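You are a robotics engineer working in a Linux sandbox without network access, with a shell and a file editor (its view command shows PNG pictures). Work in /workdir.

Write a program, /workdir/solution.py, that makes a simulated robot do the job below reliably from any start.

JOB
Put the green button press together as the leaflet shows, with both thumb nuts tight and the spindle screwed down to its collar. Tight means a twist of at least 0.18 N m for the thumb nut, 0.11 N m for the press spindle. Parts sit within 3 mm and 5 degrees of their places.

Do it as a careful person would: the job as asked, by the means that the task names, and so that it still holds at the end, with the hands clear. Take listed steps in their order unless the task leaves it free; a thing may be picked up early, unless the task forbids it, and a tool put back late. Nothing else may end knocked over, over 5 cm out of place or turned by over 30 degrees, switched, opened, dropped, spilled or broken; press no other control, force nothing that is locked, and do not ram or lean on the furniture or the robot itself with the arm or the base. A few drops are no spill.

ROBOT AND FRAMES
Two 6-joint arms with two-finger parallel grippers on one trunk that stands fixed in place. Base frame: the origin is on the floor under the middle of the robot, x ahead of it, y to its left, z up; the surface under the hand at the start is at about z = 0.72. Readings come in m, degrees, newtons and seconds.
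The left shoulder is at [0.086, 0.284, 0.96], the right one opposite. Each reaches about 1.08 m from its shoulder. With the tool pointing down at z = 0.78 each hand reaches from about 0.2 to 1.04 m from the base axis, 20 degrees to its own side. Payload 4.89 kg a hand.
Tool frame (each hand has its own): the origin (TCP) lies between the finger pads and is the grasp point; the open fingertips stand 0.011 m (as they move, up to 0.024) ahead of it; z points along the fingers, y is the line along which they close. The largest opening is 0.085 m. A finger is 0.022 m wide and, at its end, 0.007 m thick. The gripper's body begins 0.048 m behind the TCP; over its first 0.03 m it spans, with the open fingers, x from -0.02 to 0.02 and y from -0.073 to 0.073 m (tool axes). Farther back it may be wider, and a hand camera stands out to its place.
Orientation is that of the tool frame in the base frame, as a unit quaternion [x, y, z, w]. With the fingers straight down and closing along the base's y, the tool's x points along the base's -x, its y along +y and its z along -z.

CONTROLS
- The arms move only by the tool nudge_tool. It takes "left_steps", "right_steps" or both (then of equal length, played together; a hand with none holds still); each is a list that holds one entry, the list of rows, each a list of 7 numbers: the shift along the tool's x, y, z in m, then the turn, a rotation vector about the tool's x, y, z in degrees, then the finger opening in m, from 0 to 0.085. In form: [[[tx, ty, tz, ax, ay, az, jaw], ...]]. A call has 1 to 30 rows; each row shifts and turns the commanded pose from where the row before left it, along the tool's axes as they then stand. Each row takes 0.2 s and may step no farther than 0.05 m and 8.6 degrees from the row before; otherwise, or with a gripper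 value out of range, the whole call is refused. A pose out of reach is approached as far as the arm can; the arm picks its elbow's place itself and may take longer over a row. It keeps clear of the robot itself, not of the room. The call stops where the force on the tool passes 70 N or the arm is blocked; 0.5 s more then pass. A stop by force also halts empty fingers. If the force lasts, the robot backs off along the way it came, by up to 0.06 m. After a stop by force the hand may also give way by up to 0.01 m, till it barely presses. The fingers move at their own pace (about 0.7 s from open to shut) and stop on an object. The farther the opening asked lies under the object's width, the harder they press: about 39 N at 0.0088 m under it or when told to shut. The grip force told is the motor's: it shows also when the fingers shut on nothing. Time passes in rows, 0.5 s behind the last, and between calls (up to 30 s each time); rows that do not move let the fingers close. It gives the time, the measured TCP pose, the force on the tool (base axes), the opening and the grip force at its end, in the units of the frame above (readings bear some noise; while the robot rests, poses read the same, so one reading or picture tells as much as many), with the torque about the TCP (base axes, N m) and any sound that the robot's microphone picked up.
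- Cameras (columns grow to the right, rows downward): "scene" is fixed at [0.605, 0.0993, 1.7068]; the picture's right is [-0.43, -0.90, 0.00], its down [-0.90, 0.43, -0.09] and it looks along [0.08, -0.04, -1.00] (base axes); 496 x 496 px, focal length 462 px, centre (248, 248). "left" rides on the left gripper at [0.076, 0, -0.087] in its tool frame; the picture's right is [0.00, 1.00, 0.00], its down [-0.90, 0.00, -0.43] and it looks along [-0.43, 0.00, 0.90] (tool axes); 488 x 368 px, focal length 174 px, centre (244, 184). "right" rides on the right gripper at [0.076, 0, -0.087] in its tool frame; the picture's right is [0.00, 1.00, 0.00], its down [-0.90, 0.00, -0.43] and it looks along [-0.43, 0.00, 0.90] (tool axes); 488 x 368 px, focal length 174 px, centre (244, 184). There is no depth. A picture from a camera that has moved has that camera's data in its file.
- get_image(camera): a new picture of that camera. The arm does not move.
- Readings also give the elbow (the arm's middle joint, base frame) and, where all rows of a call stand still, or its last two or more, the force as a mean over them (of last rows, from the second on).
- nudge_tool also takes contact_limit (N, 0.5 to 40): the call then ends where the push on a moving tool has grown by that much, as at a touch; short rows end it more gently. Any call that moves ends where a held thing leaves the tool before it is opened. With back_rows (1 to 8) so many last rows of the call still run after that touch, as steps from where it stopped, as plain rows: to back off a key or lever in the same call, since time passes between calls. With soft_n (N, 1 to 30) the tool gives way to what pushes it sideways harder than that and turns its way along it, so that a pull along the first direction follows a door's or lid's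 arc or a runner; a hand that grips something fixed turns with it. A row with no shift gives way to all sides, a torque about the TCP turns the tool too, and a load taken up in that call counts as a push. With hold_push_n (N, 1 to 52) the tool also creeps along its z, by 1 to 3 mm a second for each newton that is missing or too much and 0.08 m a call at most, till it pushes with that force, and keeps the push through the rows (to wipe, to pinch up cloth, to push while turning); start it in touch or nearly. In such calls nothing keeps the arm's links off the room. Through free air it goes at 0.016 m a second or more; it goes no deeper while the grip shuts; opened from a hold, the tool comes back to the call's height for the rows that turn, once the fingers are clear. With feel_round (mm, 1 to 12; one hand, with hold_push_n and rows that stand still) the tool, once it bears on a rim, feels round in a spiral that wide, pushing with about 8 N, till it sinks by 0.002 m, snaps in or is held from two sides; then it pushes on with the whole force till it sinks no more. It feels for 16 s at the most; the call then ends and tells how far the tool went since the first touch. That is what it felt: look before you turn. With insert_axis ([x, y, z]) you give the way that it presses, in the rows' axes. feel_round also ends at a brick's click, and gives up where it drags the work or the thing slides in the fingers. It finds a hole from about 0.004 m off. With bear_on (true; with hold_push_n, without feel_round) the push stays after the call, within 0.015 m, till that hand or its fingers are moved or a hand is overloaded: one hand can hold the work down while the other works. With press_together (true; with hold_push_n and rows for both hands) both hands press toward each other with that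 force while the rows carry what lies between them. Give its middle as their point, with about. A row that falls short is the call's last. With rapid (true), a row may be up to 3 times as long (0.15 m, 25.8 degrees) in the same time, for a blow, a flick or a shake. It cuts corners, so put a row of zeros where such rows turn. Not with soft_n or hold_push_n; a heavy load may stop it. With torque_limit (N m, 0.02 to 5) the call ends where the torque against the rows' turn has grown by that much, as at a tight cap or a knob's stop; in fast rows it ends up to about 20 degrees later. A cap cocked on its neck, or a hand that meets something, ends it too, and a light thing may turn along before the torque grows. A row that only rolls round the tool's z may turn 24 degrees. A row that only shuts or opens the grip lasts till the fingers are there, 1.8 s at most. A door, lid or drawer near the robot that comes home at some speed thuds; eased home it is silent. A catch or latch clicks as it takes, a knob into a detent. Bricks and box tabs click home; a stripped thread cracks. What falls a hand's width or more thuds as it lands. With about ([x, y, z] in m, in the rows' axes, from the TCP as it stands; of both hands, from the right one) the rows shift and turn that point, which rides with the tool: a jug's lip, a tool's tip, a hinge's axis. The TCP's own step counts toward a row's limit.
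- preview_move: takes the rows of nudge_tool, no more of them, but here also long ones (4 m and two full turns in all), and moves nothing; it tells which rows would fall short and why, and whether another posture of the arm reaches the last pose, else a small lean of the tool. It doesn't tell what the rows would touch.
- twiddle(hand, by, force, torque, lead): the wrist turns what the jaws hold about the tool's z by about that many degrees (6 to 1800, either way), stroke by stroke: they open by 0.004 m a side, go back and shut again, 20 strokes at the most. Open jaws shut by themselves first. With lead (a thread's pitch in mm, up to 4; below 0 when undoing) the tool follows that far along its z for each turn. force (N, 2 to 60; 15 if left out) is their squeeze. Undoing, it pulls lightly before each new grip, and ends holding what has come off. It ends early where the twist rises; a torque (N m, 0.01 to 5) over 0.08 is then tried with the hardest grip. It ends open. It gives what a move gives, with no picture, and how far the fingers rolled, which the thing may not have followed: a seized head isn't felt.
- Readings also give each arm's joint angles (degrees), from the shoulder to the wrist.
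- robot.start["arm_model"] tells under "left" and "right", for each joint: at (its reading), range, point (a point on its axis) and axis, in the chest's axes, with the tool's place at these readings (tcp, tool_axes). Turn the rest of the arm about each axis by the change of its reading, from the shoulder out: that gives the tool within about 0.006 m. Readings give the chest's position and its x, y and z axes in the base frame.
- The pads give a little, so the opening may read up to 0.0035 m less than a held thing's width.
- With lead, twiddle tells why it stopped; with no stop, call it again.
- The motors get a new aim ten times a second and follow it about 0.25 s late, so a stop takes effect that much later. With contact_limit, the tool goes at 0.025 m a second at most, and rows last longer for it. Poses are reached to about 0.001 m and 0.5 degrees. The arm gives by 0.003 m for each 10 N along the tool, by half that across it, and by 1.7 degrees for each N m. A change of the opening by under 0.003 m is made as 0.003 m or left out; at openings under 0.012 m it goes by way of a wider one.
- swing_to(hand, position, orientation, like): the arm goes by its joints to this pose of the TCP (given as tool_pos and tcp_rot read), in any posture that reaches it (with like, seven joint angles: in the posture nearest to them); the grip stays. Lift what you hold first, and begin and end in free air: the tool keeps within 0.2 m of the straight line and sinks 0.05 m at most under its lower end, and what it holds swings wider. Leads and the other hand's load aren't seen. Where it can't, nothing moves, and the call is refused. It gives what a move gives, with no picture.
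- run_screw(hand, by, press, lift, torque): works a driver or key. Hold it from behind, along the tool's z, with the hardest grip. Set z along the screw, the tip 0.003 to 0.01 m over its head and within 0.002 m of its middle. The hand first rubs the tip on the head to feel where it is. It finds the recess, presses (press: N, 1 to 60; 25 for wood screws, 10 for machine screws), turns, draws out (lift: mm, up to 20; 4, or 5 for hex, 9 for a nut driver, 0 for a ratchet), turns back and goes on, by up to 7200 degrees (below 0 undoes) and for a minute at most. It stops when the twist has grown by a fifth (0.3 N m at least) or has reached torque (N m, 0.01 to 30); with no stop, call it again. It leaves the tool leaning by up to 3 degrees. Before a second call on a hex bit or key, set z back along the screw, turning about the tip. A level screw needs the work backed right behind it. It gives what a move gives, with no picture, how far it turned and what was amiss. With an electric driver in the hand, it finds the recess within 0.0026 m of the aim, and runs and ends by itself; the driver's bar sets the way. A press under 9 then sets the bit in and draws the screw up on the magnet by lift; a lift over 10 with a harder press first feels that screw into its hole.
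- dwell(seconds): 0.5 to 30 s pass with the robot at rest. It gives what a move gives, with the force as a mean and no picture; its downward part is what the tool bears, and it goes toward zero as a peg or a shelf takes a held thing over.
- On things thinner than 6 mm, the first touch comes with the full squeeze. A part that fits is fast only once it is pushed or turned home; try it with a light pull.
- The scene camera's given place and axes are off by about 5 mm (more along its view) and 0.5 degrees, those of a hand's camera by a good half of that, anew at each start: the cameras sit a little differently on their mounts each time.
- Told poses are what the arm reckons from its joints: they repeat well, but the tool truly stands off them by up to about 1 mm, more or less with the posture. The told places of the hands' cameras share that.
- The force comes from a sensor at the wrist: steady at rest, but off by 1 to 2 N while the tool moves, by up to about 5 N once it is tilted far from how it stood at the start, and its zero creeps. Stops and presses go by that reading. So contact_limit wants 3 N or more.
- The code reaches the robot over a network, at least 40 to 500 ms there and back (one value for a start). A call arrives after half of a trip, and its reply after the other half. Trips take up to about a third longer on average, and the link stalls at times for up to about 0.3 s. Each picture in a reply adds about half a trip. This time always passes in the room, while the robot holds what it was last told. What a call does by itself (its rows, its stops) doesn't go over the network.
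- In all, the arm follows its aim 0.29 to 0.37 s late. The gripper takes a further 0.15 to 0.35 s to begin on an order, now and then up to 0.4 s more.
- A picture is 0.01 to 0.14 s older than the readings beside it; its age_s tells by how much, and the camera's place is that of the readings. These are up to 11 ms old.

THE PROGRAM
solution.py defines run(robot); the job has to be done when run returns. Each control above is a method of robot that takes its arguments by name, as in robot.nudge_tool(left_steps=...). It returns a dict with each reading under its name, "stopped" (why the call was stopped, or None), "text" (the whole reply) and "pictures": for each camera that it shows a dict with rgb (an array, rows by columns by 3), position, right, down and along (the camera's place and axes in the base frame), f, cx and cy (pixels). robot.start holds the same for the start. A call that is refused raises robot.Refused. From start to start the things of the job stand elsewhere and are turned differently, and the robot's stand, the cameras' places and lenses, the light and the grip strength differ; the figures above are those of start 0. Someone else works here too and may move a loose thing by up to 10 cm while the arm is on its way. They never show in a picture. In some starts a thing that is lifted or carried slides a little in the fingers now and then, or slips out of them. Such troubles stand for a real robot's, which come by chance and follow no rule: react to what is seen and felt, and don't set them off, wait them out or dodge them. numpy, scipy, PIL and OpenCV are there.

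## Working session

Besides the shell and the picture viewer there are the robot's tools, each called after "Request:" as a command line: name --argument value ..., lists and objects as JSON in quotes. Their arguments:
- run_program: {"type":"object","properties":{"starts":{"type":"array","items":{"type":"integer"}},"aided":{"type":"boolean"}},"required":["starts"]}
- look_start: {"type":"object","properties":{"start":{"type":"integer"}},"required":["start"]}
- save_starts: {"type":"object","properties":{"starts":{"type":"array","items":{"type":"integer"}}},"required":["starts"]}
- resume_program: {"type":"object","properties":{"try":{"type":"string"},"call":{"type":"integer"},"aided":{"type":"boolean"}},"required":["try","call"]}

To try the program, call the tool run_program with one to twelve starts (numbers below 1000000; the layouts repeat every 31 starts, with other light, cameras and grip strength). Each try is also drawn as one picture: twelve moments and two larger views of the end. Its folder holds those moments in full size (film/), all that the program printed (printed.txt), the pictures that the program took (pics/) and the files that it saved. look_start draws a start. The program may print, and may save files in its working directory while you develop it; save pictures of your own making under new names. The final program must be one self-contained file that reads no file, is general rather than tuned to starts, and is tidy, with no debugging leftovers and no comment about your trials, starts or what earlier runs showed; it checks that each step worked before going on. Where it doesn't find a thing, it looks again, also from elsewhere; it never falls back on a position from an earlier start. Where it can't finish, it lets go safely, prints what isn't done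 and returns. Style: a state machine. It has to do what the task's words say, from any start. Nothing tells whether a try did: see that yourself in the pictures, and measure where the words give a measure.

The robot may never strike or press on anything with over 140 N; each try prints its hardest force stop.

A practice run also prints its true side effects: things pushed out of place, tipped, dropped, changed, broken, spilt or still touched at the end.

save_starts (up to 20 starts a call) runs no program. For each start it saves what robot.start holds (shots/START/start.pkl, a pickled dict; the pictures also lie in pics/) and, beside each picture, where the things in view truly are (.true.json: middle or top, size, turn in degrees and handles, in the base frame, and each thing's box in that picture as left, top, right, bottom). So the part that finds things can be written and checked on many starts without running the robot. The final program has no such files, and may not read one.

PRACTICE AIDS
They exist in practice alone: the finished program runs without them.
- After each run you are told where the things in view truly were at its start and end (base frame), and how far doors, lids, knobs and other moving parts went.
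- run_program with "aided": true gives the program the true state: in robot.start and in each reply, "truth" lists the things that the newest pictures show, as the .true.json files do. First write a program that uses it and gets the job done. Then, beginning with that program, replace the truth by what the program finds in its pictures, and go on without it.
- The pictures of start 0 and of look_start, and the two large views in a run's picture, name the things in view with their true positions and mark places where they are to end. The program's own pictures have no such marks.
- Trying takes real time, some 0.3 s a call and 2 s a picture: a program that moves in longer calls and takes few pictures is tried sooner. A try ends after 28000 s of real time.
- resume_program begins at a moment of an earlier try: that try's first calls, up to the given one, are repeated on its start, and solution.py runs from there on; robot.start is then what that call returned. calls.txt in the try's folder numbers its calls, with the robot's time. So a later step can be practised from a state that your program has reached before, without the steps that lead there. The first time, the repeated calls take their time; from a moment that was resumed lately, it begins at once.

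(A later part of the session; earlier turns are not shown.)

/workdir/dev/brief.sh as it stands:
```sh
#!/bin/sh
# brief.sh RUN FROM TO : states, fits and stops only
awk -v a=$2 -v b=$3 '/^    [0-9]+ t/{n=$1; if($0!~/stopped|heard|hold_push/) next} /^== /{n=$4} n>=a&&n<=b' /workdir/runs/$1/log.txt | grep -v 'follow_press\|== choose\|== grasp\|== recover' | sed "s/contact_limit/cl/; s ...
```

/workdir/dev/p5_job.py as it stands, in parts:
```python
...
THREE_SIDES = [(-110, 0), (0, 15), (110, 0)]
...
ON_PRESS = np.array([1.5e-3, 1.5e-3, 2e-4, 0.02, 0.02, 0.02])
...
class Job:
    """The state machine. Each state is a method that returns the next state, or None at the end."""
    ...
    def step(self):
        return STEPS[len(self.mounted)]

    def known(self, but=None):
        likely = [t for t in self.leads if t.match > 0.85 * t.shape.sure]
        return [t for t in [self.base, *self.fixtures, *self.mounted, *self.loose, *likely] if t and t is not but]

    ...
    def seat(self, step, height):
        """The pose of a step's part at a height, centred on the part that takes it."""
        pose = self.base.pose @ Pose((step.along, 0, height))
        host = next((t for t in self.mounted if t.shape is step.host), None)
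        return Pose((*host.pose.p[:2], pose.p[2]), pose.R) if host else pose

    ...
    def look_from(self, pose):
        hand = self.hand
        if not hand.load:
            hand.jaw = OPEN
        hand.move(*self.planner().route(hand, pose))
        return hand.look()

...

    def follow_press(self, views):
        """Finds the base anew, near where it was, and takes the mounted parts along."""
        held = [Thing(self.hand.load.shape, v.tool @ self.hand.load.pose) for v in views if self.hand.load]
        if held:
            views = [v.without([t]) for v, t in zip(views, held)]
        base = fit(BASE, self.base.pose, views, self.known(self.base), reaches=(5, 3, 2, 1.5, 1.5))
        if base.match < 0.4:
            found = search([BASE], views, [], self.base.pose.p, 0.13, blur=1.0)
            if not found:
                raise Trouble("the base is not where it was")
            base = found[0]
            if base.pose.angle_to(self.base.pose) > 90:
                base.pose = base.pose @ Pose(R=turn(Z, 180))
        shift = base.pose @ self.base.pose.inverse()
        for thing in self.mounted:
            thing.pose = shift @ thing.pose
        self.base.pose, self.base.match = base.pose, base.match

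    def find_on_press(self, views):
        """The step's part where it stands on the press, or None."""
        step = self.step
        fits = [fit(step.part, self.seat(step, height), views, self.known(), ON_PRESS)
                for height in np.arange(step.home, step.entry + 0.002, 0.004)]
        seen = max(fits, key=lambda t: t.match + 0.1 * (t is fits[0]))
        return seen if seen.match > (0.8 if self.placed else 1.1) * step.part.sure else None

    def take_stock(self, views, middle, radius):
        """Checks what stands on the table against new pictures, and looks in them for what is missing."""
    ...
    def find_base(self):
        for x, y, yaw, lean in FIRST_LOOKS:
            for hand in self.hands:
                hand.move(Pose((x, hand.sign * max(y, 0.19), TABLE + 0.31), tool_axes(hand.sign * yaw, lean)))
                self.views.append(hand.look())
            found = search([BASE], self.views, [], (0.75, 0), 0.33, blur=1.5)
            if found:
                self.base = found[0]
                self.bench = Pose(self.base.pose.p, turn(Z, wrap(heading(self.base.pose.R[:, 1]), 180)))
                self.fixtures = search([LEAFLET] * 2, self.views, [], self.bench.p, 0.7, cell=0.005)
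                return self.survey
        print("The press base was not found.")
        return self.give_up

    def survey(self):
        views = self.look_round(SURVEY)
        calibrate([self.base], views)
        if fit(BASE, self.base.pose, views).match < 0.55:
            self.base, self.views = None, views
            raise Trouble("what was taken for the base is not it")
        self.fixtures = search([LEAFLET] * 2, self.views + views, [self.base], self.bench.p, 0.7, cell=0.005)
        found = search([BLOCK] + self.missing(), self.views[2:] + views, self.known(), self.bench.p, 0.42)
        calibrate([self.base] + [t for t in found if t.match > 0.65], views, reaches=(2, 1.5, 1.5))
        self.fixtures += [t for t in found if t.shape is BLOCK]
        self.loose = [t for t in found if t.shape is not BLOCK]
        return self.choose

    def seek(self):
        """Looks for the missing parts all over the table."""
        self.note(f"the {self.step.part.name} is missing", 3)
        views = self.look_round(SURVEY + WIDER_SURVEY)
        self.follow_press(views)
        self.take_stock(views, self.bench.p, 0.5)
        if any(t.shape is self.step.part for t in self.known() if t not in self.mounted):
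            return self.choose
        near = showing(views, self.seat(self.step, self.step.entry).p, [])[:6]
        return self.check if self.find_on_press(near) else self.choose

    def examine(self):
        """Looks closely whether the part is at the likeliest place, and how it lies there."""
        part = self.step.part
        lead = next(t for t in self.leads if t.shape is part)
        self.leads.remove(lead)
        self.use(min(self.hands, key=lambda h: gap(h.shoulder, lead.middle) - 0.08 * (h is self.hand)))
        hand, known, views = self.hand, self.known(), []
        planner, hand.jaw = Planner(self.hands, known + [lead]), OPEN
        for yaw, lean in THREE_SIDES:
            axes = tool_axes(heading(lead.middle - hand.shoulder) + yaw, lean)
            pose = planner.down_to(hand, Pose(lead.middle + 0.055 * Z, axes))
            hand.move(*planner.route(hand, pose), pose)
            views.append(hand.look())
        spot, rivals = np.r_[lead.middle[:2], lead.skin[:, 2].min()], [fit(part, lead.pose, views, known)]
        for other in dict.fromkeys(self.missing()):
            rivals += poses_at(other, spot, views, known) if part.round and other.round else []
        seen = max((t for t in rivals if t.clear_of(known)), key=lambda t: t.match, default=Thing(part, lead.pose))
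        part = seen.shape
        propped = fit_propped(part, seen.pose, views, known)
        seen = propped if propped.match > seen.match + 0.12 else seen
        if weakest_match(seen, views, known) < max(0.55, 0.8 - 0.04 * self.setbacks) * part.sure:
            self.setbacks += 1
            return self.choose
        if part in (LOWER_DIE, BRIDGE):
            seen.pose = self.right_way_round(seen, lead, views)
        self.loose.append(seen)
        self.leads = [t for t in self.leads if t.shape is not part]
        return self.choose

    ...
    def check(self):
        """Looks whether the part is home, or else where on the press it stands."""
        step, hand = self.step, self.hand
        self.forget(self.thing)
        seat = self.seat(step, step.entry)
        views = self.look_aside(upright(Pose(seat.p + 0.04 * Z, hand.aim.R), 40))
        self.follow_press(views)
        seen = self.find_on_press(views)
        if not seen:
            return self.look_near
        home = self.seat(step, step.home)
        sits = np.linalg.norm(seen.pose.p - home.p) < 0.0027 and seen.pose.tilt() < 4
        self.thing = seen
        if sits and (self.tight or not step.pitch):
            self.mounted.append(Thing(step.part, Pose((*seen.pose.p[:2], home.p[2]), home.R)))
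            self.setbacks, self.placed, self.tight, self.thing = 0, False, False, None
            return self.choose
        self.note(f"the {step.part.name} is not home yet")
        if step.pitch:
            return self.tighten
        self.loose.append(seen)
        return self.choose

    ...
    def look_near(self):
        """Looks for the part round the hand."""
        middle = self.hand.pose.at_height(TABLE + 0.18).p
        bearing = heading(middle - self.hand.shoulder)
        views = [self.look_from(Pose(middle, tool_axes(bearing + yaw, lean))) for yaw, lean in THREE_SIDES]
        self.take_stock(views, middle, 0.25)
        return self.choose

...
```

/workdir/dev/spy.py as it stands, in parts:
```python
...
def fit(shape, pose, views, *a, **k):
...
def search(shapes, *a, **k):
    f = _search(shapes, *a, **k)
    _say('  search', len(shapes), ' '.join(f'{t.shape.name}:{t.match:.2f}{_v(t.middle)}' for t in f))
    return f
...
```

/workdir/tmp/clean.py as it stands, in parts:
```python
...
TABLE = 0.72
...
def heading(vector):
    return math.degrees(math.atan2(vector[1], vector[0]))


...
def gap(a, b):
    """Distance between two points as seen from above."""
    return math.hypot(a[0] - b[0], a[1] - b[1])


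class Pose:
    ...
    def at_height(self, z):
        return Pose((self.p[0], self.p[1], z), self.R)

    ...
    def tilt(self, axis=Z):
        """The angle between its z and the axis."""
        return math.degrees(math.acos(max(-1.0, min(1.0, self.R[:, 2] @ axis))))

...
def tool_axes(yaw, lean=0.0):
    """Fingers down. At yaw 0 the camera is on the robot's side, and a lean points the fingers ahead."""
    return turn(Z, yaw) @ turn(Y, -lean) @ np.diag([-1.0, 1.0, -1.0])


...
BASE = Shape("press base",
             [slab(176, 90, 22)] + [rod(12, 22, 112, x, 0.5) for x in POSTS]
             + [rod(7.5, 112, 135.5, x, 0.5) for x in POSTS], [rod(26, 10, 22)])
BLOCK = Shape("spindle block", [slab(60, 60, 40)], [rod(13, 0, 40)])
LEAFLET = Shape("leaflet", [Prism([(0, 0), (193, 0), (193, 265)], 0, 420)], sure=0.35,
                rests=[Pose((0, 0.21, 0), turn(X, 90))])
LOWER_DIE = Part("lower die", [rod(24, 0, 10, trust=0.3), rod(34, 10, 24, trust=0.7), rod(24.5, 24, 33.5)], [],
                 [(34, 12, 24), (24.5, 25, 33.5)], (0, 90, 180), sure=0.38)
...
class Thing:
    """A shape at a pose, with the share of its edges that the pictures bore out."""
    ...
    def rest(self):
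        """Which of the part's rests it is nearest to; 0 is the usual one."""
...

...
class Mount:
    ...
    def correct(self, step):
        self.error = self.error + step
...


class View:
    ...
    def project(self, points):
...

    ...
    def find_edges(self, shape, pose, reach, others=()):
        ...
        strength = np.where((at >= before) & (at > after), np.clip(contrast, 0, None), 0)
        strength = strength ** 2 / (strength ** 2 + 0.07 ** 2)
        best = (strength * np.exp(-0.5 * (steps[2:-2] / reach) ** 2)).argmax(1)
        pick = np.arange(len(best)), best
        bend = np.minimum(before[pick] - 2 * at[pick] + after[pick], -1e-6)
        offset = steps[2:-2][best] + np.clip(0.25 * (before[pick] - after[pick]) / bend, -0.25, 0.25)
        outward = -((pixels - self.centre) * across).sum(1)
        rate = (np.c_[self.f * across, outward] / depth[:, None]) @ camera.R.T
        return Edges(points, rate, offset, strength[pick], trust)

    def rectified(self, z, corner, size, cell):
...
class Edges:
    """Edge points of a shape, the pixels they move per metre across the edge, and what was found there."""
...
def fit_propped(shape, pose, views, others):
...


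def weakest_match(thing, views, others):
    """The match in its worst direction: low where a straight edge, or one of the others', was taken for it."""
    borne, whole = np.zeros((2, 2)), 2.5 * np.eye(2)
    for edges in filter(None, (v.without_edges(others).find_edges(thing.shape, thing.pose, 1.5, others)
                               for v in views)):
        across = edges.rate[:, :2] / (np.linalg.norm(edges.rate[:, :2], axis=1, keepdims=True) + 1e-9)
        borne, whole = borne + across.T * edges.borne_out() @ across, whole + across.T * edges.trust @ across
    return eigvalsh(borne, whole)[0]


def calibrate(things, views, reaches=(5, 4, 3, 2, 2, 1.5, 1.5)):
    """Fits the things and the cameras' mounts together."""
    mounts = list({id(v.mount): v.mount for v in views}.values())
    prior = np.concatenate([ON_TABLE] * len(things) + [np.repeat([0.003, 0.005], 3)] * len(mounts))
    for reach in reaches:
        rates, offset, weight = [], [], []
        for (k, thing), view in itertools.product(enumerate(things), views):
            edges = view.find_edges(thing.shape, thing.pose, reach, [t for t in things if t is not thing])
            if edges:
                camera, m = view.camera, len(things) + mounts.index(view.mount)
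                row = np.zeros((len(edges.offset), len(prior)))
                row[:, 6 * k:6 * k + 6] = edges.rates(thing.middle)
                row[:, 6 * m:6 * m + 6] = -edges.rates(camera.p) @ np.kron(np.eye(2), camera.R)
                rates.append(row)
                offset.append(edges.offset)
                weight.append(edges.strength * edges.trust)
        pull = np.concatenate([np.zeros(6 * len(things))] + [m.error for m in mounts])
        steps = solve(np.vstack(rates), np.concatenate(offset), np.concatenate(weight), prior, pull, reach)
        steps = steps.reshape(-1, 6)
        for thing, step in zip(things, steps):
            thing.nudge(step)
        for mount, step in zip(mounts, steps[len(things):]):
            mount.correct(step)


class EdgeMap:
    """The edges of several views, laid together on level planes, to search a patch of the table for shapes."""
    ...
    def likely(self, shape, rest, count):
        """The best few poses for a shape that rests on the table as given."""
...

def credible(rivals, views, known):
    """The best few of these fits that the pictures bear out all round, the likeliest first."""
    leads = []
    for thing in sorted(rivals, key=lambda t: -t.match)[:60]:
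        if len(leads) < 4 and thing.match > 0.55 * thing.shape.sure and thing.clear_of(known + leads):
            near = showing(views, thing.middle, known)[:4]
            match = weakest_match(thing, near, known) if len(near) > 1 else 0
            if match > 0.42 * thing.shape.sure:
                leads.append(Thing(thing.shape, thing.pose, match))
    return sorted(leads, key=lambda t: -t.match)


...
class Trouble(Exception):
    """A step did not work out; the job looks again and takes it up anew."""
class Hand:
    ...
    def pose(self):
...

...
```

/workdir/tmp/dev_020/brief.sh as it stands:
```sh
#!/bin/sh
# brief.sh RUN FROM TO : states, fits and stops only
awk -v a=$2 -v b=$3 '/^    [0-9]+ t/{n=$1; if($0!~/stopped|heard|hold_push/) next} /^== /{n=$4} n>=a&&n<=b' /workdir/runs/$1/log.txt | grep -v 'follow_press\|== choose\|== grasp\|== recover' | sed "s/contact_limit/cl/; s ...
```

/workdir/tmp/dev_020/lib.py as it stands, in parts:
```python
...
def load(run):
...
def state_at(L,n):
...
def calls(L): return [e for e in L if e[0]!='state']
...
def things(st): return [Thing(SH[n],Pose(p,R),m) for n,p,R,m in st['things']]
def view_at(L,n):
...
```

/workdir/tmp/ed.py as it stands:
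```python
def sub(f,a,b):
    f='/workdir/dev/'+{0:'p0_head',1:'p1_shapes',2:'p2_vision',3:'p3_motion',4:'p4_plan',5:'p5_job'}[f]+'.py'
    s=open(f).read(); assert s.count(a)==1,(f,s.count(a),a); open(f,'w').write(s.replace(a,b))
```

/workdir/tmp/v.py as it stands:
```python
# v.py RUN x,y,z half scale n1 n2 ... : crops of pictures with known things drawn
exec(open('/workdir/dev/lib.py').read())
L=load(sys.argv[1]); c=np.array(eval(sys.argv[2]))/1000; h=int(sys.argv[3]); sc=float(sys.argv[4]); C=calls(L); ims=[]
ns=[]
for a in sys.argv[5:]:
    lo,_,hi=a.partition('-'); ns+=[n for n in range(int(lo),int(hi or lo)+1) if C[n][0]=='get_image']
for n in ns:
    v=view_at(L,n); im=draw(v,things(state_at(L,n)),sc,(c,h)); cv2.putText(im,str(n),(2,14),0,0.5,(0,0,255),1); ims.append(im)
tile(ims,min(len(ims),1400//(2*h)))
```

```bash
cd /workdir; n=$(grep -n "base is not" runs/024_start222/log.txt | head -1 | cut -d: -f1); grep -c . runs/024_start222/log.txt; grep "follow_press" runs/024_start222/log.txt | awk '{print $4}' | tr '\n' ' '; sed -n "$((n-16)),$((n+40))p" runs/024_start222/log.txt | cut -c1-150; dev/brief.sh 024_start225 0 150 230 | grep -v take_stock
```

```text
531
m0.73 m0.66 m0.80 m0.77 m0.71 m0.66 m0.67 m0.63 m0.69 m0.52 m0.67 m0.64 m0.40 m0.64 m0.60 m0.72 m0.80 m0.71 m0.74 m0.73 m0.65 m0.82 m0.81 m0.77 == choose call 147 step 6
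== approach call 147 step 6 tilt 0 direct True w36 lean 0/0 cost 0.6
    148 t288 r 18  p(418.8 -448.1 1021.4) F(0.6 -0.2 -0.5) M[0.01, 0.07, 0.01] w85.2 
    149 t292 l 18  p(753.2 128.9 807.3) F(0.1 -0.2 0.5) M[0.02, 0.01, -0.01] w85.2 
  fit[approach] press bridge m0.85 at(752.6 128.3 730.0) d(-0.1 0.2 -0.0) r(-0.0 0.0 0.0)
== grasp call 150 step 6
    151 t294 l 3  p(753.2 128.9 807.3) F(0.5 0.1 0.1) M[-0.02, 0.06, -0.01] w49.2 
    152 t297 l 7 {'contact_limit': 8} p(753.2 128.9 747.1) F(0.3 -0.5 0.7) M[0.06, 0.03, -0.01] w49.2 
    153 t299 l 1  p(753.2 128.9 747.1) F(0.5 -0.2 0.7) M[0.02, 0.03, -0.03] w36.0 
    154 t301 l 4  p(753.2 128.8 806.9) F(0.3 -0.3 -2.7) M[0.05, 0.05, -0.02] w36.0 
== carry call 154 step 6
    155 t306 l 19  p(725.0 -64.5 902.4) F(0.0 0.4 -2.3) M[-0.06, 0.01, -0.02] w36.0 
    157 t307 l 5  p(785.2 -25.2 902.9) F(-0.1 -0.4 -2.2) M[0.04, -0.02, -0.02] w36.0 
  fit[see_hold] press bridge m0.70 at(0.0 -0.3 17.2) d(-0.6 -0.3 0.1) r(-0.0 -0.1 -0.2)
  fit[follow_press] press base m0.40 at(784.9 -25.6 787.8) d(-0.1 -0.1 -0.0) r(-0.0 -0.0 0.3)
  search 1 
!!  carry Trouble('the base is not where it was')
== recover call 158 step 6
    159 t309 l 4  p(785.4 -25.5 962.5) F(0.6 -0.2 -2.6) M[0.02, 0.08, -0.04] w36.0 
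== set_down call 159 step 6
    160 t314 l 19  p(557.8 -21.9 772.1) F(0.6 -0.5 -2.0) M[0.07, 0.07, -0.01] w36.0 
    161 t316 l 4 {'contact_limit': 5} p(557.7 -22.0 747.1) F(0.3 -0.7 -1.7) M[0.07, 0.01, -0.02] w36.0 stopped in row 4 (left hand): the force on the 
    162 t317 l 1  p(557.7 -21.9 747.2) F(0.1 -0.2 0.7) M[0.03, 0.01, -0.02] w48.9 
    163 t319 l 4  p(557.4 -21.5 807.0) F(0.5 0.0 -0.2) M[0.0, 0.06, -0.03] w48.9 
== examine call 163 step 6
    164 t326 l 30  p(557.0 -21.7 799.3) F(0.0 -0.5 0.4) M[0.07, 0.0, -0.01] w85.2 
    166 t332 l 26  p(557.1 -21.3 801.6) F(0.3 -0.4 0.0) M[0.04, 0.05, 0.0] w85.2 
    168 t338 l 26  p(557.2 -22.2 799.6) F(0.7 0.1 0.2) M[-0.01, 0.09, -0.01] w85.2 
  fit[examine] press bridge m0.81 at(557.0 -22.1 730.0) d(0.2 1.0 -0.0) r(-0.0 -0.0 -0.0)
  fit[propped] press bridge m0.81 at(557.0 -22.1 729.8) d(0.0 -0.0 -0.2) r(-0.2 -0.1 0.0)
  fit[propped] press bridge m0.81 at(557.0 -22.1 729.8) d(0.0 -0.0 -0.2) r(-0.2 -0.1 0.0)
  fit[propped] press bridge m0.75 at(557.1 -22.1 726.2) d(0.0 -0.0 -3.8) r(-0.1 -0.1 0.0)
== choose call 169 step 6
== approach call 169 step 6 tilt 0 direct True w36 lean 0/0 cost 0.6
    170 t343 l 18  p(421.1 450.6 1020.5) F(0.5 -0.4 0.2) M[0.04, 0.07, -0.03] w85.2 
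    171 t347 r 18  p(556.1 -21.0 806.9) F(-0.4 -0.5 -0.1) M[0.04, -0.06, 0.01] w85.2 
  fit[approach] press bridge m0.82 at(557.7 -22.3 729.8) d(0.6 -0.1 0.0) r(0.0 -0.0 0.0)
== grasp call 172 step 6
    173 t349 r 3  p(556.1 -21.1 806.9) F(0.0 -0.2 -0.1) M[0.02, -0.02, 0.01] w49.2 
    174 t351 r 3  p(558.2 -22.3 806.4) F(-0.5 0.0 -0.3) M[-0.02, -0.09, 0.01] w49.2 
    175 t354 r 6 {'contact_limit': 8} p(558.3 -22.2 746.5) F(-0.2 -0.2 -0.1) M[0.02, -0.05, 0.02] w49.2 
    176 t355 r 1  p(558.2 -22.2 746.5) F(0.2 -0.5 -0.3) M[0.1, 0.04, -0.03] w36.0 
    177 t357 r 4  p(558.1 -22.3 806.3) F(-0.3 -0.1 -3.2) M[0.0, -0.04, -0.01] w36.0 
== carry call 177 step 6
    178 t361 r 18  p(725.0 15.6 902.2) F(-0.5 -0.5 -2.8) M[0.03, -0.09, 0.01] w36.0 
    180 t363 r 5  p(785.5 -24.1 902.1) F(-0.2 -0.1 -2.6) M[-0.01, -0.04, -0.02] w36.0 
  fit[see_hold] press bridge m0.75 at(0.6 -0.1 17.2) d(-0.0 -0.1 0.5) r(-0.0 0.2 0.2)
  fit[follow_press] press base m0.64 at(784.9 -25.5 787.8) d(-0.1 -0.0 0.0) r(-0.0 0.0 -0.3)
== insert call 181 step 6
    182 t365 r 4  p(785.5 -24.1 902.2) F(0.0 -0.1 -2.6) M[-0.01, -0.01, -0.01] w36.0 
    183 t366 r 3  p(785.0 -23.3 889.8) F(0.0 0.0 -2.4) M[-0.02, -0.01, 0.0] w36.0 
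    184 t368 r 3  p(785.6 -24.8 890.2) F(-0.1 -0.2 -2.5) M[0.03, 0.0, 0.02] w36.0 
    185 t369 r 3  p(784.1 -25.0 890.7) F(0.4 -0.6 -2.7) M[0.06, 0.05, 0.02] w36.0 
    186 t371 r 4 {'contact_limit': 4} p(784.7 -24.9 858.8) F(-0.5 -0.3 -0.4) M[0.17, -0.09, 0.03] w36.0 
    187 t372 r 1  p(784.4 -25.5 857.5) F(-0.2 -0.3 0.0) M[0.01, -0.03, 0.02] w48.9 
    188 t374 r 3  p(784.6 -25.7 898.8) F(-0.2 0.0 -1.0) M[-0.01, -0.03, -0.02] w48.9 
== check call 188 step 6
== find_base 0 step 0
search 1 press base:0.56(785 41 787)
search 2 leaflet:0.39(931 175 720)
== survey 4 step 0
fit[survey] press base m0.73 at(785 42 787) d(-0 0 0) r(0 -0 -0)
search 2 leaflet:0.57(924 178 720)
search 11 upper die:0.72(625 20 736) ram plate:0.71(602 181 726) press bridge:0.70(713 274 730) die spring:0.69(828 125 746) thumb nut:0.69(685 -187 727) spindle block:0.65(941 14 740) die ring:0.64(867 -80 730) thumb nut:0.62(772
== seek 22 step 0
strays lower die 0.37(968 -118 736)t180 0.19(998 -292 736)t180 0.18(1104 -323 736)t180 0.18(1119 -179 736)t180
== examine 67 step 0
fit[examine] lower die m0.37 at(967 -118 736) d(-0 0 0) r(-0 0 0)
fit[propped] lower die m0.42 at(967 -118 737) d(-0 0 0) r(0 -0 0)
uneven 0.033
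== approach 74 step 0 tilt 0 direct True w34 lean 40/40 cost 3.2
fit[approach] lower die m0.41 at(968 -117 736) d(0 0 0) r(-0 -0 0)
== carry 80 step 0
fit[see_hold] lower die m0.53 at(7 -0 23) d(1 -0 1) r(0 8 -0)
== insert 84 step 0
87 t266 r 2 {'cl': 4} p(776 34 775) F(-0 2 -1) w33 row 2 touch
88 t268 r 1 {'cl': 4} p(776 34 775) F(-0 2 -1) w33 row 1 touch
89 t277 r 2 {'hp': 8, 'feel_round': 4} p(776 32 772) F(-1 3 -0) w33 row 2: it sank and bears again, or is held from two sides; the commanded pose is now t
== check 91 step 0
== look_near 95 step 0
strays lower die 0.36(781 37 758)t0
== examine 101 step 0
fit[examine] lower die m0.28 at(780 38 758) d(-0 0 -0) r(-0 -0 -0)
fit[propped] lower die m0.53 at(783 40 754) d(3 2 -4) r(12 -10 -0)
uneven 0.080
== approach 108 step 0 tilt 16 direct True w34 lean 11/8 cost 1.5
fit[approach] lower die m0.50 at(784 40 754) d(0 -0 -0) r(-0 -0 -1)
== carry 114 step 0
fit[see_hold] lower die m0.51 at(-1 0 19) d(-0 0 -0) r(0 -3 0)
== insert 118 step 0
123 t376 r 2 {'cl': 4} p(788 42 778) F(-0 -0 -1) w34 row 2 touch
124 t378 r 2 {'cl': 4} p(787 42 778) F(0 -0 -1) w34 row 2 touch
125 t384 r 2 {'hp': 8, 'feel_round': 4} p(786 43 769) F(-0 -0 1) w34 row 2: it sank and bears again, or is held from two sides; the commanded pose is now t
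== check 127 step 0
== look_near 131 step 0
strays lower die 0.16(786 42 758)t180
== examine 137 step 0
fit[examine] lower die m0.24 at(786 40 758) d(0 -2 0) r(-0 0 -0)
fit[propped] lower die m0.37 at(785 42 762) d(-0 1 3) r(2 -3 0)
== seek 144 step 0
```

```bash
cd /workdir; dev/brief.sh 024_start225 144 260 200 | grep -v take_stock; python3 tmp/v.py 024_start225 785,42,755 140 2.5 91-101 127-137
```

```text
== seek 144 step 0
strays lower die 0.34(785 43 758)t180 0.20(998 -292 736)t180 0.18(1118 -179 736)t180 0.17(1084 -390 736)t180
== examine 189 step 0
fit[examine] lower die m0.29 at(785 43 758) d(-0 0 0) r(0 -0 0)
fit[propped] lower die m0.40 at(785 42 763) d(0 -0 4) r(-0 -1 0)
uneven 0.141
== approach 196 step 0 tilt 0 direct True w34 lean 0/0 cost 0.7
fit[approach] lower die m0.48 at(782 43 758) d(-3 0 -0) r(0 0 0)
!!  grasp Trouble('the jaws missed the lower die')
== check 204 step 0
fit[find_on_press] lower die m0.53 at(786 42 748) d(0 0 -0) r(-0 0 -0)
fit[find_on_press] lower die m0.48 at(785 43 752) d(-0 1 -0) r(-0 0 -0)
fit[find_on_press] lower die m0.40 at(784 43 756) d(-1 1 -0) r(-0 -0 0)
== approach 208 step 1 tilt 0 direct True w38 lean 0/0 cost 0.5
fit[approach] die ring m0.70 at(867 -80 730) d(0 -0 0) r(0 -0 -0)
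== carry 215 step 1
fit[see_hold] die ring m0.61 at(0 0 15) d(0 0 -0) r(0 -1 0)
== insert 219 step 1
222 t673 r 2 {'cl': 4} p(786 43 783) F(0 0 0) w38 row 2 touch
== check 224 step 1
fit[find_on_press] die ring m0.37 at(785 43 766) d(-0 0 0) r(0 -0 0)
fit[find_on_press] die ring m0.36 at(784 42 770) d(-1 -0 -0) r(0 -0 0)
== approach 228 step 2 tilt 0 direct True w24 lean 0/0 cost 0.7
fit[approach] die spring m0.76 at(828 125 746) d(0 -0 -0) r(-0 -0 -0)
== carry 236 step 2
fit[see_hold] die spring m0.56 at(-0 0 33) d(-0 0 -0) r(0 -1 0)
== insert 240 step 2
== check 246 step 2
fit[find_on_press] die spring m0.65 at(828 -0 768) d(0 -0 -0) r(-0 -0 -0)
fit[find_on_press] die spring m0.56 at(827 0 772) d(-0 0 -0) r(-0 -1 -0)
fit[find_on_press] die spring m0.43 at(828 -0 776) d(0 -0 0) r(0 0 -0)
fit[find_on_press] die spring m0.41 at(828 -0 780) d(0 -0 0) r(0 -0 0)
fit[find_on_press] die spring m0.35 at(828 -0 784) d(-0 -0 -0) r(-0 -0 0)
== approach 250 step 3 tilt 0 direct True w24 lean 0/0 cost 0.6
fit[approach] die spring m0.74 at(538 -57 746) d(0 -0 -0) r(-0 -0 -0)
== carry 257 step 3
258 t752 l 14  p(619 1 935) F(-0 -0 -0) w0 row 6: the held thing left the tool heard: thud
!!  carry Trouble('the die spring slipped out of the fingers')
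== look_near 260 step 3
```

View /workdir/tmp/m.png

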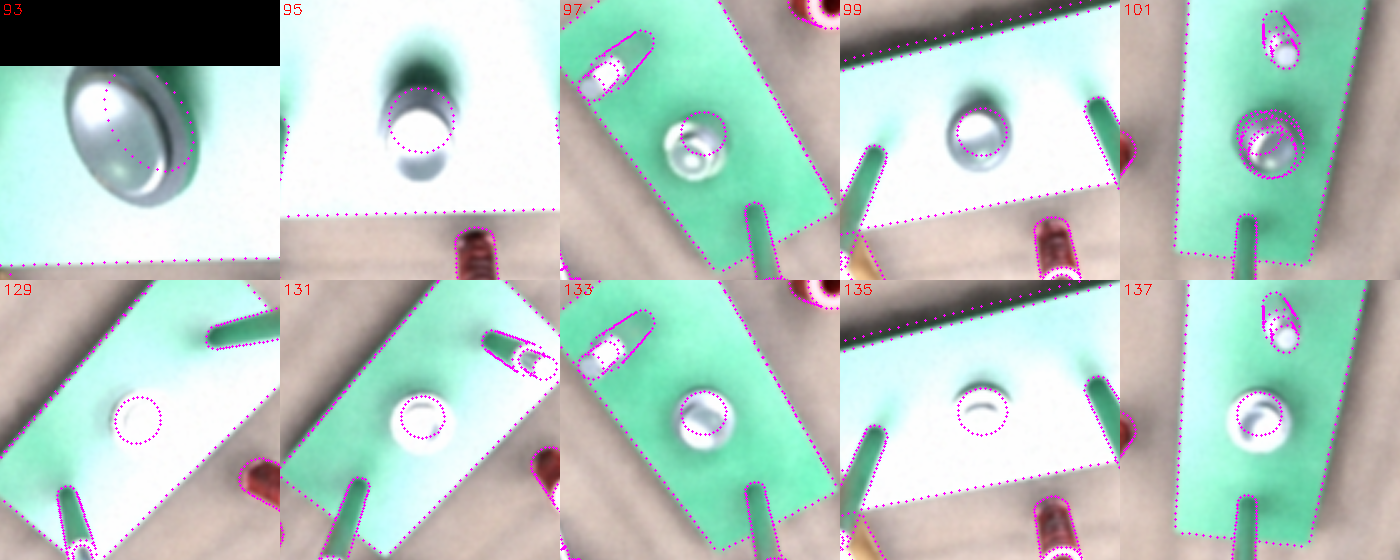

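```bash
cd /workdir; python3 - <<'E'
exec(open('/workdir/dev/lib.py').read())
L=load('024_start225')
for n in (129,131,135):
    v=view_at(L,n); p=v.project(np.array([[.786,.042,.76]]))[0][0].astype(int); print(v.rgb[p[1]+12,p[0]-14:p[0]+15:4].round())
E
cat tmp/f8.py
```

```text
[[223. 255. 255.]
 [234. 255. 255.]
 [248. 254. 254.]
 [253. 254. 253.]
 [254. 254. 255.]
 [255. 255. 254.]
 [255. 255. 255.]
 [254. 253. 253.]]
[[167. 248. 222.]
 [183. 253. 235.]
 [203. 251. 247.]
 [234. 254. 254.]
 [239. 255. 254.]
 [236. 255. 255.]
 [232. 253. 253.]
 [238. 255. 255.]]
[[254. 255. 255.]
 [253. 252. 254.]
 [255. 254. 255.]
 [254. 255. 254.]
 [255. 255. 255.]
 [255. 255. 255.]
 [254. 255. 254.]
 [255. 255. 255.]]
__name__='x'; exec(open('/workdir/tmp/f2.py').read())
def one(i):
    c=CS[i]; part=SH[c['part']]; V=views(c); K=things(c); t0=time.time(); tr=c['truth']
    f=strays(part,V,K,c['middle'],.25); d=[np.linalg.norm(t.middle-tr['centre']) for t in f]
    return (bool(d) and d[0]<.008 and len(f)<3), f"{i} {c['run'][2:]} {c['part'][:9]} t{tr['tilt']} z{tr['centre'][2]} d{gap(c['middle'],tr['centre']):.2f} | "+' '.join(f"{t.match:.2f}({e*1000:.0f}mm)" for t,e in zip(f,d))+f' {time.time()-t0:.0f}s'
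cv2.setNumThreads(1); one.__module__='__main__'
with Pool(2) as P: R=P.map(one,[i for i,c in enumerate(CS) if c['truth'] and c['run'][:3]==sys.argv[1]],1)
print(len(R),sum(r[0] for r in R)); print('\n'.join(r[1] for r in R if not r[0]))
```

```bash
cd /workdir; python3 - <<'E'
exec(open('/workdir/tmp/ed.py').read())
sub(2,'''        return Edges(points, rate, offset, strength[pick], trust)
''','''        glare = colour.min((1, 2)) > 228
        return Edges(points, rate, offset, strength[pick], np.where(glare, 0.25 * trust, trust))
''')
sub(2,'''        pull = np.concatenate([np.zeros(6 * len(things))]''','''        if not rates:
            return
        pull = np.concatenate([np.zeros(6 * len(things))]''')
sub(2,'''def credible(rivals''','''def first_sight(shape, views, middle, radius):
    """Finds a big shape, or None, and on it how the cameras sit: till then their pictures do not agree."""
    def tried(pose):
        for view in views:
            view.mount.correct(-view.mount.error)
        thing = Thing(shape, pose)
        calibrate([thing], views)
        return fit(shape, thing.pose, views)

    poses = EdgeMap(views, middle, radius, blur=1.5).likely(shape, shape.rests[0], 10)
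    thing = tried(max(map(tried, poses), key=lambda t: t.match).pose)
    return thing if thing.match > 0.55 else None


def credible(rivals''')
sub(5,'''            found = search([BASE], self.views, [], (0.75, 0), 0.33, blur=1.5)
            if found:
                self.base = found[0]
''','''            self.base = first_sight(BASE, self.views, (0.75, 0), 0.33)
            if self.base:
''')
sub(5,"if fit(BASE, self.base.pose, views).match < 0.55:","if fit(BASE, self.base.pose, views).match < 0.5:")
sub(5,'''            found = search([BASE], views, [], self.base.pose.p, 0.13, blur=1.0)
            if not found:
                raise Trouble("the base is not where it was")
            base = found[0]
''','''            base = max([base] + search([BASE], views, [], self.base.pose.p, 0.13, blur=1.0), key=lambda t: t.match)
            if base.match < 0.3:
                raise Trouble("the base is not where it was")
''')
sub(5,'''        seen = self.find_on_press(views)
        if not seen:
''','''        seen = self.find_on_press(views) or self.find_on_press(self.look_about())
        if not seen:
''')
sub(5,'''        middle = self.hand.pose.at_height(TABLE + 0.18).p
        bearing = heading(middle - self.hand.shoulder)
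        views = [self.look_from(Pose(middle, tool_axes(bearing + yaw, lean))) for yaw, lean in THREE_SIDES]
        self.take_stock(views, middle, 0.25)
''','''        middle = self.hand.pose.p
        self.take_stock(self.look_about(), middle, 0.25)
''')
sub(5,'''    def follow_press(self''','''    def look_about(self):
        """Pictures to three sides from where the hand is."""
        middle = self.hand.pose.at_height(TABLE + 0.18).p
        bearing = heading(middle - self.hand.shoulder)
        return [self.look_from(Pose(middle, tool_axes(bearing + yaw, lean))) for yaw, lean in THREE_SIDES]

    def follow_press(self''')
E
python3 - <<'E'
exec(open('/workdir/dev/lib.py').read())
L=load('024_start225')
for ns,st in (((129,131),127),((133,135,137),127),((93,95),91),((97,99,101),91)):
    V=[view_at(L,n) for n in ns]; K=things(state_at(L,st)); b=K[0]
    print(ns,[(round(t.match,2),round(t.pose.tilt())) for t in [fit(LOWER_DIE,b.pose@Pose((0,0,h)),V,K,ON_PRESS) for h in (.012,.016,.02,.024)]])
E
python3 tmp/f8.py 019
```

```text
(129, 131) [(np.float64(0.3), 0), (np.float64(0.32), 0), (np.float64(0.32), 0), (np.float64(0.31), 0)]
(133, 135, 137) [(np.float64(0.49), 0), (np.float64(0.44), 0), (np.float64(0.35), 0), (np.float64(0.27), 0)]
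(93, 95) [(np.float64(0.23), 0), (np.float64(0.21), 0), (np.float64(0.2), 0), (np.float64(0.09), 0)]
(97, 99, 101) [(np.float64(0.32), 0), (np.float64(0.29), 1), (np.float64(0.29), 0), (np.float64(0.25), 0)]
119 88
102 9_start1 lower die t180 z0.737 d0.19 | 0.52(1mm) 0.17(32mm) 0.16(303mm) 7s
107 9_start1 die sprin t90 z0.732 d0.07 | 0.24(119mm) 0.21(200mm) 0.18(20mm) 17s
109 9_start1 press spi t180 z0.758 d0.07 | 0.55(1mm) 0.17(205mm) 0.15(203mm) 9s
112 9_start21 lower die t0 z0.737 d0.08 | 0.56(1mm) 0.26(260mm) 0.24(278mm) 5s
113 9_start21 die sprin t90 z0.732 d0.04 | 0.47(1mm) 0.24(171mm) 0.18(299mm) 7s
122 9_start22 lower die t0 z0.737 d0.02 | 0.71(1mm) 0.31(273mm) 0.21(252mm) 0.21(243mm) 6s
124 9_start22 thumb nut t0 z0.727 d0.07 | 0.85(1mm) 0.27(276mm) 0.25(303mm) 0.23(280mm) 6s
125 9_start22 upper die t180 z0.737 d0.07 | 0.74(0mm) 0.31(258mm) 0.31(227mm) 5s
128 9_start22 thumb nut t180 z0.727 d0.24 |  11s
136 9_start23 die ring t6 z0.733 d0.07 | 0.64(2mm) 0.24(276mm) 0.21(141mm) 5s
138 9_start23 thumb nut t180 z0.727 d0.07 | 0.62(1mm) 0.29(180mm) 0.27(172mm) 0.24(177mm) 5s
145 9_start24 upper die t78 z0.733 d0.20 | 0.23(157mm) 0.23(260mm) 0.23(190mm) 18s
154 9_start25 thumb nut t0 z0.727 d0.12 | 0.84(1mm) 0.29(298mm) 0.29(316mm) 0.21(304mm) 4s
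155 9_start25 upper die t180 z0.737 d0.07 | 0.67(2mm) 0.30(227mm) 0.25(247mm) 0.23(216mm) 5s
156 9_start25 die ring t180 z0.731 d0.09 | 0.84(2mm) 0.25(334mm) 0.24(364mm) 5s
165 9_start26 upper die t78 z0.733 d0.08 | 0.30(334mm) 0.29(2mm) 0.25(309mm) 19s
166 9_start26 die ring t90 z0.739 d0.08 | 0.56(1mm) 0.26(245mm) 0.23(186mm) 4s
169 9_start26 press spi t180 z0.758 d0.05 | 0.49(0mm) 0.17(124mm) 0.13(214mm) 9s
172 9_start27 lower die t180 z0.737 d0.08 | 0.63(1mm) 0.34(185mm) 0.25(190mm) 0.20(173mm) 8s
179 9_start27 press spi t72 z0.736 d0.14 | 0.46(1mm) 0.22(370mm) 0.14(386mm) 7s
184 9_start29 thumb nut t180 z0.727 d0.10 | 0.63(1mm) 0.33(269mm) 0.23(219mm) 5s
197 9_start3 die sprin t90 z0.732 d0.39 | 0.40(506mm) 0.26(387mm) 11s
198 9_start3 thumb nut t0 z0.727 d0.00 | 0.81(1mm) 0.30(162mm) 0.30(151mm) 0.29(133mm) 5s
199 9_start3 press spi t72 z0.736 d0.04 | 0.17(117mm) 0.16(30mm) 11s
203 9_start30 die sprin t0 z0.746 d0.00 | 0.82(0mm) 0.36(179mm) 0.27(186mm) 0.20(232mm) 5s
205 9_start30 upper die t180 z0.737 d0.08 | 0.72(1mm) 0.27(131mm) 0.26(156mm) 5s
209 9_start30 press spi t72 z0.736 d0.03 | 0.45(1mm) 0.22(137mm) 0.18(200mm) 0.15(234mm) 9s
213 9_start5 die sprin t90 z0.732 d0.06 | 0.44(1mm) 0.35(206mm) 0.30(293mm) 17s
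215 9_start5 upper die t78 z0.733 d0.16 | 0.25(445mm) 0.20(97mm) 0.20(237mm) 17s
217 9_start5 die sprin t90 z0.732 d0.04 | 0.35(143mm) 0.33(1mm) 10s
218 9_start5 thumb nut t180 z0.727 d0.10 | 0.59(1mm) 0.21(149mm) 0.19(188mm) 7s
```

```bash
cd /workdir; python3 - <<'E'
import re,glob,collections, numpy as np
out=collections.defaultdict(list)
for f in glob.glob('/workdir/runs/02[1234]_*/log.txt'):
    L=open(f).read().split('== ')
    for i,b in enumerate(L[:-1]):
        if b.startswith('check') and L[i+1].startswith('choose'):
            m=re.findall(r'fit\[(?:check|find_on_press)\] ([a-z ]+) m([\d.]+)',b)
            if m: out[m[0][0]].append(float(m[0][1]))
for k in out: print(k,len(out[k]),np.round(np.percentile(out[k],[0,3,10,50,90]),2))
E
python3 - <<'E'
exec(open('/workdir/dev/lib.py').read())
L=load('024_start225')
for ns,st in (((129,131),127),((133,135,137),127),((129,131,133,135,137),127),((93,95),91),((97,99,101),91),((93,95,97,99,101),91)):
    V=[view_at(L,n) for n in ns]; K=things(state_at(L,st)); b=K[0]
    print(ns,[(f'{t.match:.2f}',round(t.pose.tilt()),round(1000*t.middle[2])) for h in (.012,.016,.02,.024) for t in [fit(LOWER_DIE,b.pose@Pose((0,0,h)),V,K,ON_PRESS),fit_propped(LOWER_DIE,b.pose@Pose((0,0,h)),V,K)] ])
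E
sed -n '/== carry call 80/,/== check call 91/p' runs/024_start225/log.txt | cut -c1-170
```

```text
lower die 46 [0.39 0.43 0.47 0.6  0.71]
die ring 44 [0.37 0.42 0.51 0.7  0.75]
die spring 88 [0.39 0.57 0.62 0.7  0.75]
ram plate 44 [0.72 0.76 0.77 0.84 0.88]
upper die 42 [0.56 0.62 0.64 0.73 0.81]
press bridge 41 [0.64 0.65 0.71 0.76 0.82]
thumb nut 82 [0.54 0.62 0.64 0.71 0.76]
press spindle 37 [0.31 0.31 0.33 0.4  0.46]
(129, 131) [('0.30', 0, 749), ('0.38', 29, 753), ('0.32', 0, 753), ('0.40', 30, 757), ('0.32', 0, 757), ('0.39', 30, 759), ('0.31', 0, 761), ('0.39', 30, 760)]
(133, 135, 137) [('0.49', 0, 749), ('0.52', 4, 750), ('0.44', 0, 753), ('0.52', 4, 750), ('0.35', 0, 757), ('0.52', 4, 750), ('0.27', 0, 761), ('0.52', 4, 750)]
(129, 131, 133, 135, 137) [('0.44', 0, 749), ('0.45', 7, 750), ('0.41', 1, 753), ('0.45', 4, 750), ('0.31', 0, 757), ('0.45', 5, 750), ('0.25', 1, 761), ('0.45', 4, 750)]
(93, 95) [('0.23', 0, 749), ('0.32', 13, 744), ('0.21', 0, 753), ('0.33', 19, 746), ('0.20', 0, 757), ('0.21', 1, 756), ('0.09', 0, 761), ('0.21', 1, 756)]
(97, 99, 101) [('0.32', 0, 749), ('0.51', 14, 754), ('0.29', 1, 753), ('0.51', 14, 754), ('0.29', 0, 757), ('0.51', 14, 754), ('0.25', 0, 761), ('0.50', 14, 755)]
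(93, 95, 97, 99, 101) [('0.28', 1, 749), ('0.30', 13, 754), ('0.24', 1, 753), ('0.30', 14, 754), ('0.26', 0, 757), ('0.31', 14, 754), ('0.21', 0, 761), ('0.28', 15, 754)]
== carry call 80 step 0
    81 t256 r 13  p(764.8 107.0 912.9) F(-0.3 1.9 -2.3) M[-0.17, -0.07, -0.16] w33.6 
    83 t259 r 5  p(779.0 35.7 912.5) F(-0.4 2.4 -2.1) M[-0.24, -0.05, -0.2] w33.6 
  fit[see_hold] lower die m0.53 at(7.3 -0.0 23.3) d(1.6 -0.0 1.6) r(0.0 8.1 -0.0)
  fit[follow_press] press base m0.63 at(786.2 42.8 787.8) d(0.5 0.1 0.0) r(0.0 -0.0 -0.1)
== insert call 84 step 0
    85 t262 r 5  p(777.0 34.5 913.5) F(-0.5 2.5 -2.0) M[-0.22, -0.06, -0.27] w33.6 
    86 t264 r 5  p(777.3 34.3 787.4) F(-0.4 2.5 -1.9) M[-0.22, -0.04, -0.22] w33.6 
    87 t266 r 2 {'contact_limit': 4} p(776.9 34.7 775.7) F(-0.3 2.4 -1.9) M[-0.19, -0.05, -0.22] w33.6 stopped in row 2 (right hand): the force on the tool changed by as 
    88 t268 r 1 {'contact_limit': 4} p(776.8 34.5 775.3) F(-0.8 2.5 -1.2) M[-0.22, -0.03, -0.24] w33.6 stopped in row 1 (right hand): the force on the tool changed by as 
    89 t277 r 2 {'hold_push_n': 8, 'feel_round': 4} p(776.5 32.8 772.6) F(-1.6 3.6 -0.3) M[-0.19, 0.01, -0.19] w33.6 stopped in row 2 (right hand): it sank and bears agai
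    90 t278 r 1  p(776.5 32.8 772.7) F(-0.4 2.3 -0.3) M[-0.19, -0.05, -0.22] w47.4 
    91 t280 r 3  p(776.6 32.9 799.8) F(-0.3 2.9 -0.8) M[-0.22, -0.08, -0.26] w47.4 
== check call 91 step 0
```

```bash
cd /workdir; python3 - <<'E'
exec(open('/workdir/tmp/ed.py').read())
sub(5,'''        """The step's part where it stands on the press, or None."""
''','''        """The likeliest pose of the step's part on the press: home, above it, or cocked."""
''')
sub(5,'''        seen = max(fits, key=lambda t: t.match + 0.1 * (t is fits[0]))
        return seen if seen.match > (0.8 if self.placed else 1.1) * step.part.sure else None
''','''        return or_propped(max(fits, key=lambda t: t.match + 0.1 * (t is fits[0])), views, self.known())
''')
sub(2,'''def weakest_match(''','''def or_propped(thing, views, others):
    """The thing as it is, unless a free fit is clearly better."""
    propped = fit_propped(thing.shape, thing.pose, views, others)
    return propped if propped.match > thing.match + 0.12 else thing


def weakest_match(''')
sub(5,'''        part = seen.shape
        propped = fit_propped(part, seen.pose, views, known)
        seen = propped if propped.match > seen.match + 0.12 else seen
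''','''        part, seen = seen.shape, or_propped(seen, views, known)
''')
sub(5,'''        return self.check if self.find_on_press(near) else self.choose
''','''        return self.check if self.find_on_press(near).match > 0.9 * self.step.part.sure else self.choose
''')
sub(5,'''        seen = self.find_on_press(views) or self.find_on_press(self.look_about())
        if not seen:
''','''        seen = self.find_on_press(views)
        if seen.match < 1.15 * step.part.sure:
            seen = max(seen, self.find_on_press(self.look_about()), key=lambda t: t.match)
        if seen.match < (0.85 if self.placed else 1.1) * step.part.sure:
''')
E
cat > tmp/k1.py <<'E'
exec(open('/workdir/dev/lib.py').read())
from multiprocessing import Pool
cv2.setNumThreads(1)
def one(run):
    L=load(run); C=calls(L); S=[(b,d) for a,b,d in L if a=='state']; out=[]
    for i,(b,d) in enumerate(S[:-1]):
        if b!='check': continue
        nx=S[i+1][1]; ns=[n for n in range(d['n']+1,nx['n']+1) if C[n][0]=='get_image'][:2]
        if len(ns)<2: continue
        J=Job.__new__(Job); K=things(nx); J.base=K[0]; J.leads=[]; k=d['mounted']
        J.fixtures=[t for t in K if t.shape in (LEAFLET,BLOCK)]; rest=[t for t in K[1:] if t not in J.fixtures]
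        J.mounted=rest[:k]; J.loose=[t for t in rest[k:] if gap(t.middle,J.base.middle)>0.075]
        V=[view_at(L,n) for n in ns]; seen=J.find_on_press(V); home=J.seat(J.step,J.step.home)
        sits=np.linalg.norm(seen.pose.p-home.p)<0.0027 and seen.pose.tilt()<4; ok=nx['mounted']>k
        if sits!=ok and seen.match>0.85*seen.shape.sure or ok and seen.match<1.15*seen.shape.sure:
            out.append(f"{run} {d['n']} {seen.shape.name} was{ok} sits{sits} m{seen.match:.2f} t{seen.pose.tilt():.0f} d{((seen.pose.p-home.p)*1000).round()}")
    return out
with Pool(2) as P:
    for o in P.map(one,sorted(r for r in os.listdir('runs') if r[:3] in sys.argv[1:]),1):
        for l in o: print(l)
E
time python3 tmp/k1.py 022 023 024
```

```text
022_start155 581 press spindle wasTrue sitsTrue m0.34 t1 d[-0. -0.  0.]
022_start157 549 press spindle wasTrue sitsTrue m0.33 t0 d[-1. -0. -0.]
023_start226 451 press spindle wasTrue sitsFalse m0.42 t10 d[11.  2. -1.]
023_start232 382 press spindle wasTrue sitsTrue m0.33 t0 d[-0. -0. -0.]
023_start236 434 press spindle wasTrue sitsTrue m0.31 t1 d[-0. -1. -0.]
023_start237 385 press spindle wasTrue sitsTrue m0.31 t0 d[-1. -0. -0.]
023_start240 63 die ring wasTrue sitsTrue m0.45 t0 d[ 1. -0.  0.]
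023_start245 742 press spindle wasTrue sitsTrue m0.31 t0 d[-0.  1.  0.]
024_start240 61 die ring wasTrue sitsTrue m0.51 t1 d[2. 1. 0.]
real	0m47.970s
user	1m31.725s
sys	0m1.190s
```

```bash
cd /workdir; python3 - <<'E'
exec(open('/workdir/tmp/ed.py').read())
sub(5,'''        return or_propped(max(fits, key=lambda t: t.match + 0.1 * (t is fits[0])), views, self.known())
''','''        seen = max(fits, key=lambda t: t.match + 0.1 * (t is fits[0]))
        return seen if self.tight else or_propped(seen, views, self.known())
''')
sub(5,'''        if step.pitch:
            return self.tighten
''','''        if step.pitch and seen.pose.tilt() < 12:
            return self.tighten
''')
E
cat runs/02[34]_*/printed.txt | grep Setback | sort | uniq -c | sort -rn; for f in runs/02[34]_*/log.txt; do grep -B1 "slipped out" $f | grep -v "^--" | paste - - | sed "s/ M\[[^]]*\]//; s/stopped in row/row/; s/([a-z]* hand): the held thing left the tool; the commanded pose is now the measured one//; s/Trouble//; s/slipped out of the fingers//" | awk -v f=$(basename $(dirname $f)) '{print f,$0}' | tr -s ' \t' ' ' | cut -c1-170; done
```

```text
      9 Setback: the thumb nut slipped out of the fingers.
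      5 Setback: the die spring slipped out of the fingers.
      3 Setback: the ram plate slipped out of the fingers.
      3 Setback: the press spindle is missing.
      3 Setback: the jaws missed the thumb nut.
      3 Setback: something is in the way of the press spindle.
      2 Setback: the upper die slipped out of the fingers.
      2 Setback: the upper die is missing.
      2 Setback: the right arm was stopped: the arm fell short.
      2 Setback: the lower die is missing.
      2 Setback: the die ring is not where it was.
      1 Setback: the upper die is not where it was.
      1 Setback: the thumb nut is not home yet.
      1 Setback: the thumb nut is missing.
      1 Setback: the thumb nut does not go in.
      1 Setback: the press spindle slipped out of the fingers.
      1 Setback: the press spindle is not where it was.
      1 Setback: the press bridge slipped out of the fingers.
      1 Setback: the lower die slipped out of the fingers.
      1 Setback: the jaws missed the press spindle.
      1 Setback: the jaws missed the lower die.
      1 Setback: the die ring slipped out of the fingers.
      1 Setback: the die ring has shifted in the fingers.
      1 Setback: the base is not where it was.
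023_start226 69 t173 r 10 p(784.1 -16.7 903.3) F(-0.8 0.7 -0.1) w24.8 row 7 heard: thud !! carry ('the die ring ')
023_start236 67 t141 r 11 p(703.7 -48.8 935.9) F(-0.8 0.3 0.1) w0.0 row 6 heard: thud !! carry ('the die spring ')
023_start240 118 t263 l 4 p(967.3 130.8 806.8) F(0.2 0.1 -1.4) w0.0 row 3 !! grasp ('the ram plate ')
023_start240 297 t739 l 4 p(681.6 -134.7 807.7) F(-0.1 -0.4 -0.8) w0.0 row 4 !! grasp ('the thumb nut ')
023_start245 90 t205 l 12 p(846.5 76.9 936.5) F(-0.8 -0.8 -0.2) w0.0 row 7 heard: thud !! carry ('the die spring ')
023_start245 172 t412 r 9 p(963.3 -48.0 924.5) F(0.1 -0.4 -0.3) w0.0 row 7 heard: thud !! carry ('the upper die ')
023_start245 331 t856 r 4 p(817.5 -166.3 810.4) F(0.4 -0.3 -0.5) w0.0 row 4 !! grasp ('the thumb nut ')
024_start217 92 t198 l 10 p(700.2 290.1 936.4) F(0.2 -0.8 -0.4) w0.0 row 4 !! carry ('the die spring ')
024_start217 218 t502 r 9 p(865.1 -83.5 905.8) F(0.1 0.1 0.7) w0.0 row 6 heard: thud !! carry ('the thumb nut ')
024_start217 321 t816 r 4 p(907.3 -240.8 807.4) F(-0.1 -0.9 1.9) w0.0 row 4 !! grasp ('the thumb nut ')
024_start219 106 t191 r 4 p(713.5 131.3 806.0) F(0.2 -0.4 0.4) w24.7 row 4 !! grasp ('the ram plate ')
024_start221 87 t182 l 4 p(699.4 21.5 839.8) F(0.0 0.6 0.7) w0.0 row 4 !! grasp ('the die spring ')
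024_start221 290 t699 r 12 p(894.7 -148.5 910.1) F(-0.1 0.3 -0.4) w0.0 row 5 heard: thud !! carry ('the thumb nut ')
024_start221 313 t778 r 30 p(583.9 19.4 867.3) F(-1.8 -2.7 -0.9) w0.0 row 30 heard: thud !! set_down ('the thumb nut ')
024_start224 172 t352 l 12 p(871.0 127.9 903.3) F(-0.9 0.0 0.1) w0.0 row 5 heard: thud !! carry ('the thumb nut ')
024_start225 258 t752 l 14 p(619.3 1.2 935.0) F(-0.2 -0.2 -0.3) w0.0 row 6 heard: thud !! carry ('the die spring ')
024_start225 358 t1047 l 10 p(777.1 91.8 920.3) F(0.1 0.0 -0.9) w0.0 row 7 heard: thud !! carry ('the upper die ')
024_start225 478 t1399 l 4 p(713.7 274.6 806.7) F(-0.7 -0.4 -0.4) w21.8 row 4 !! grasp ('the press bridge ')
024_start225 536 t1561 r 4 p(828.8 1.2 946.0) F(0.0 0.2 0.6) w0.0 row 3 !! recover ('the thumb nut ')
024_start234 28 t68 r 4 p(797.6 -189.6 815.8) F(0.1 -0.2 -0.1) w0.0 row 4 !! grasp ('the lower die ')
024_start240 113 t259 l 4 p(968.5 130.7 807.5) F(0.4 0.1 -1.4) w0.0 row 3 !! grasp ('the ram plate ')
024_start240 193 t465 l 9 p(832.5 96.0 904.7) F(-0.4 -0.7 0.2) w0.0 row 6 heard: thud !! carry ('the thumb nut ')
024_start240 383 t1049 l 21 p(869.5 -51.1 925.8) F(0.3 0.4 -0.1) w13.6 row 5 !! carry ('the press spindle ')
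```

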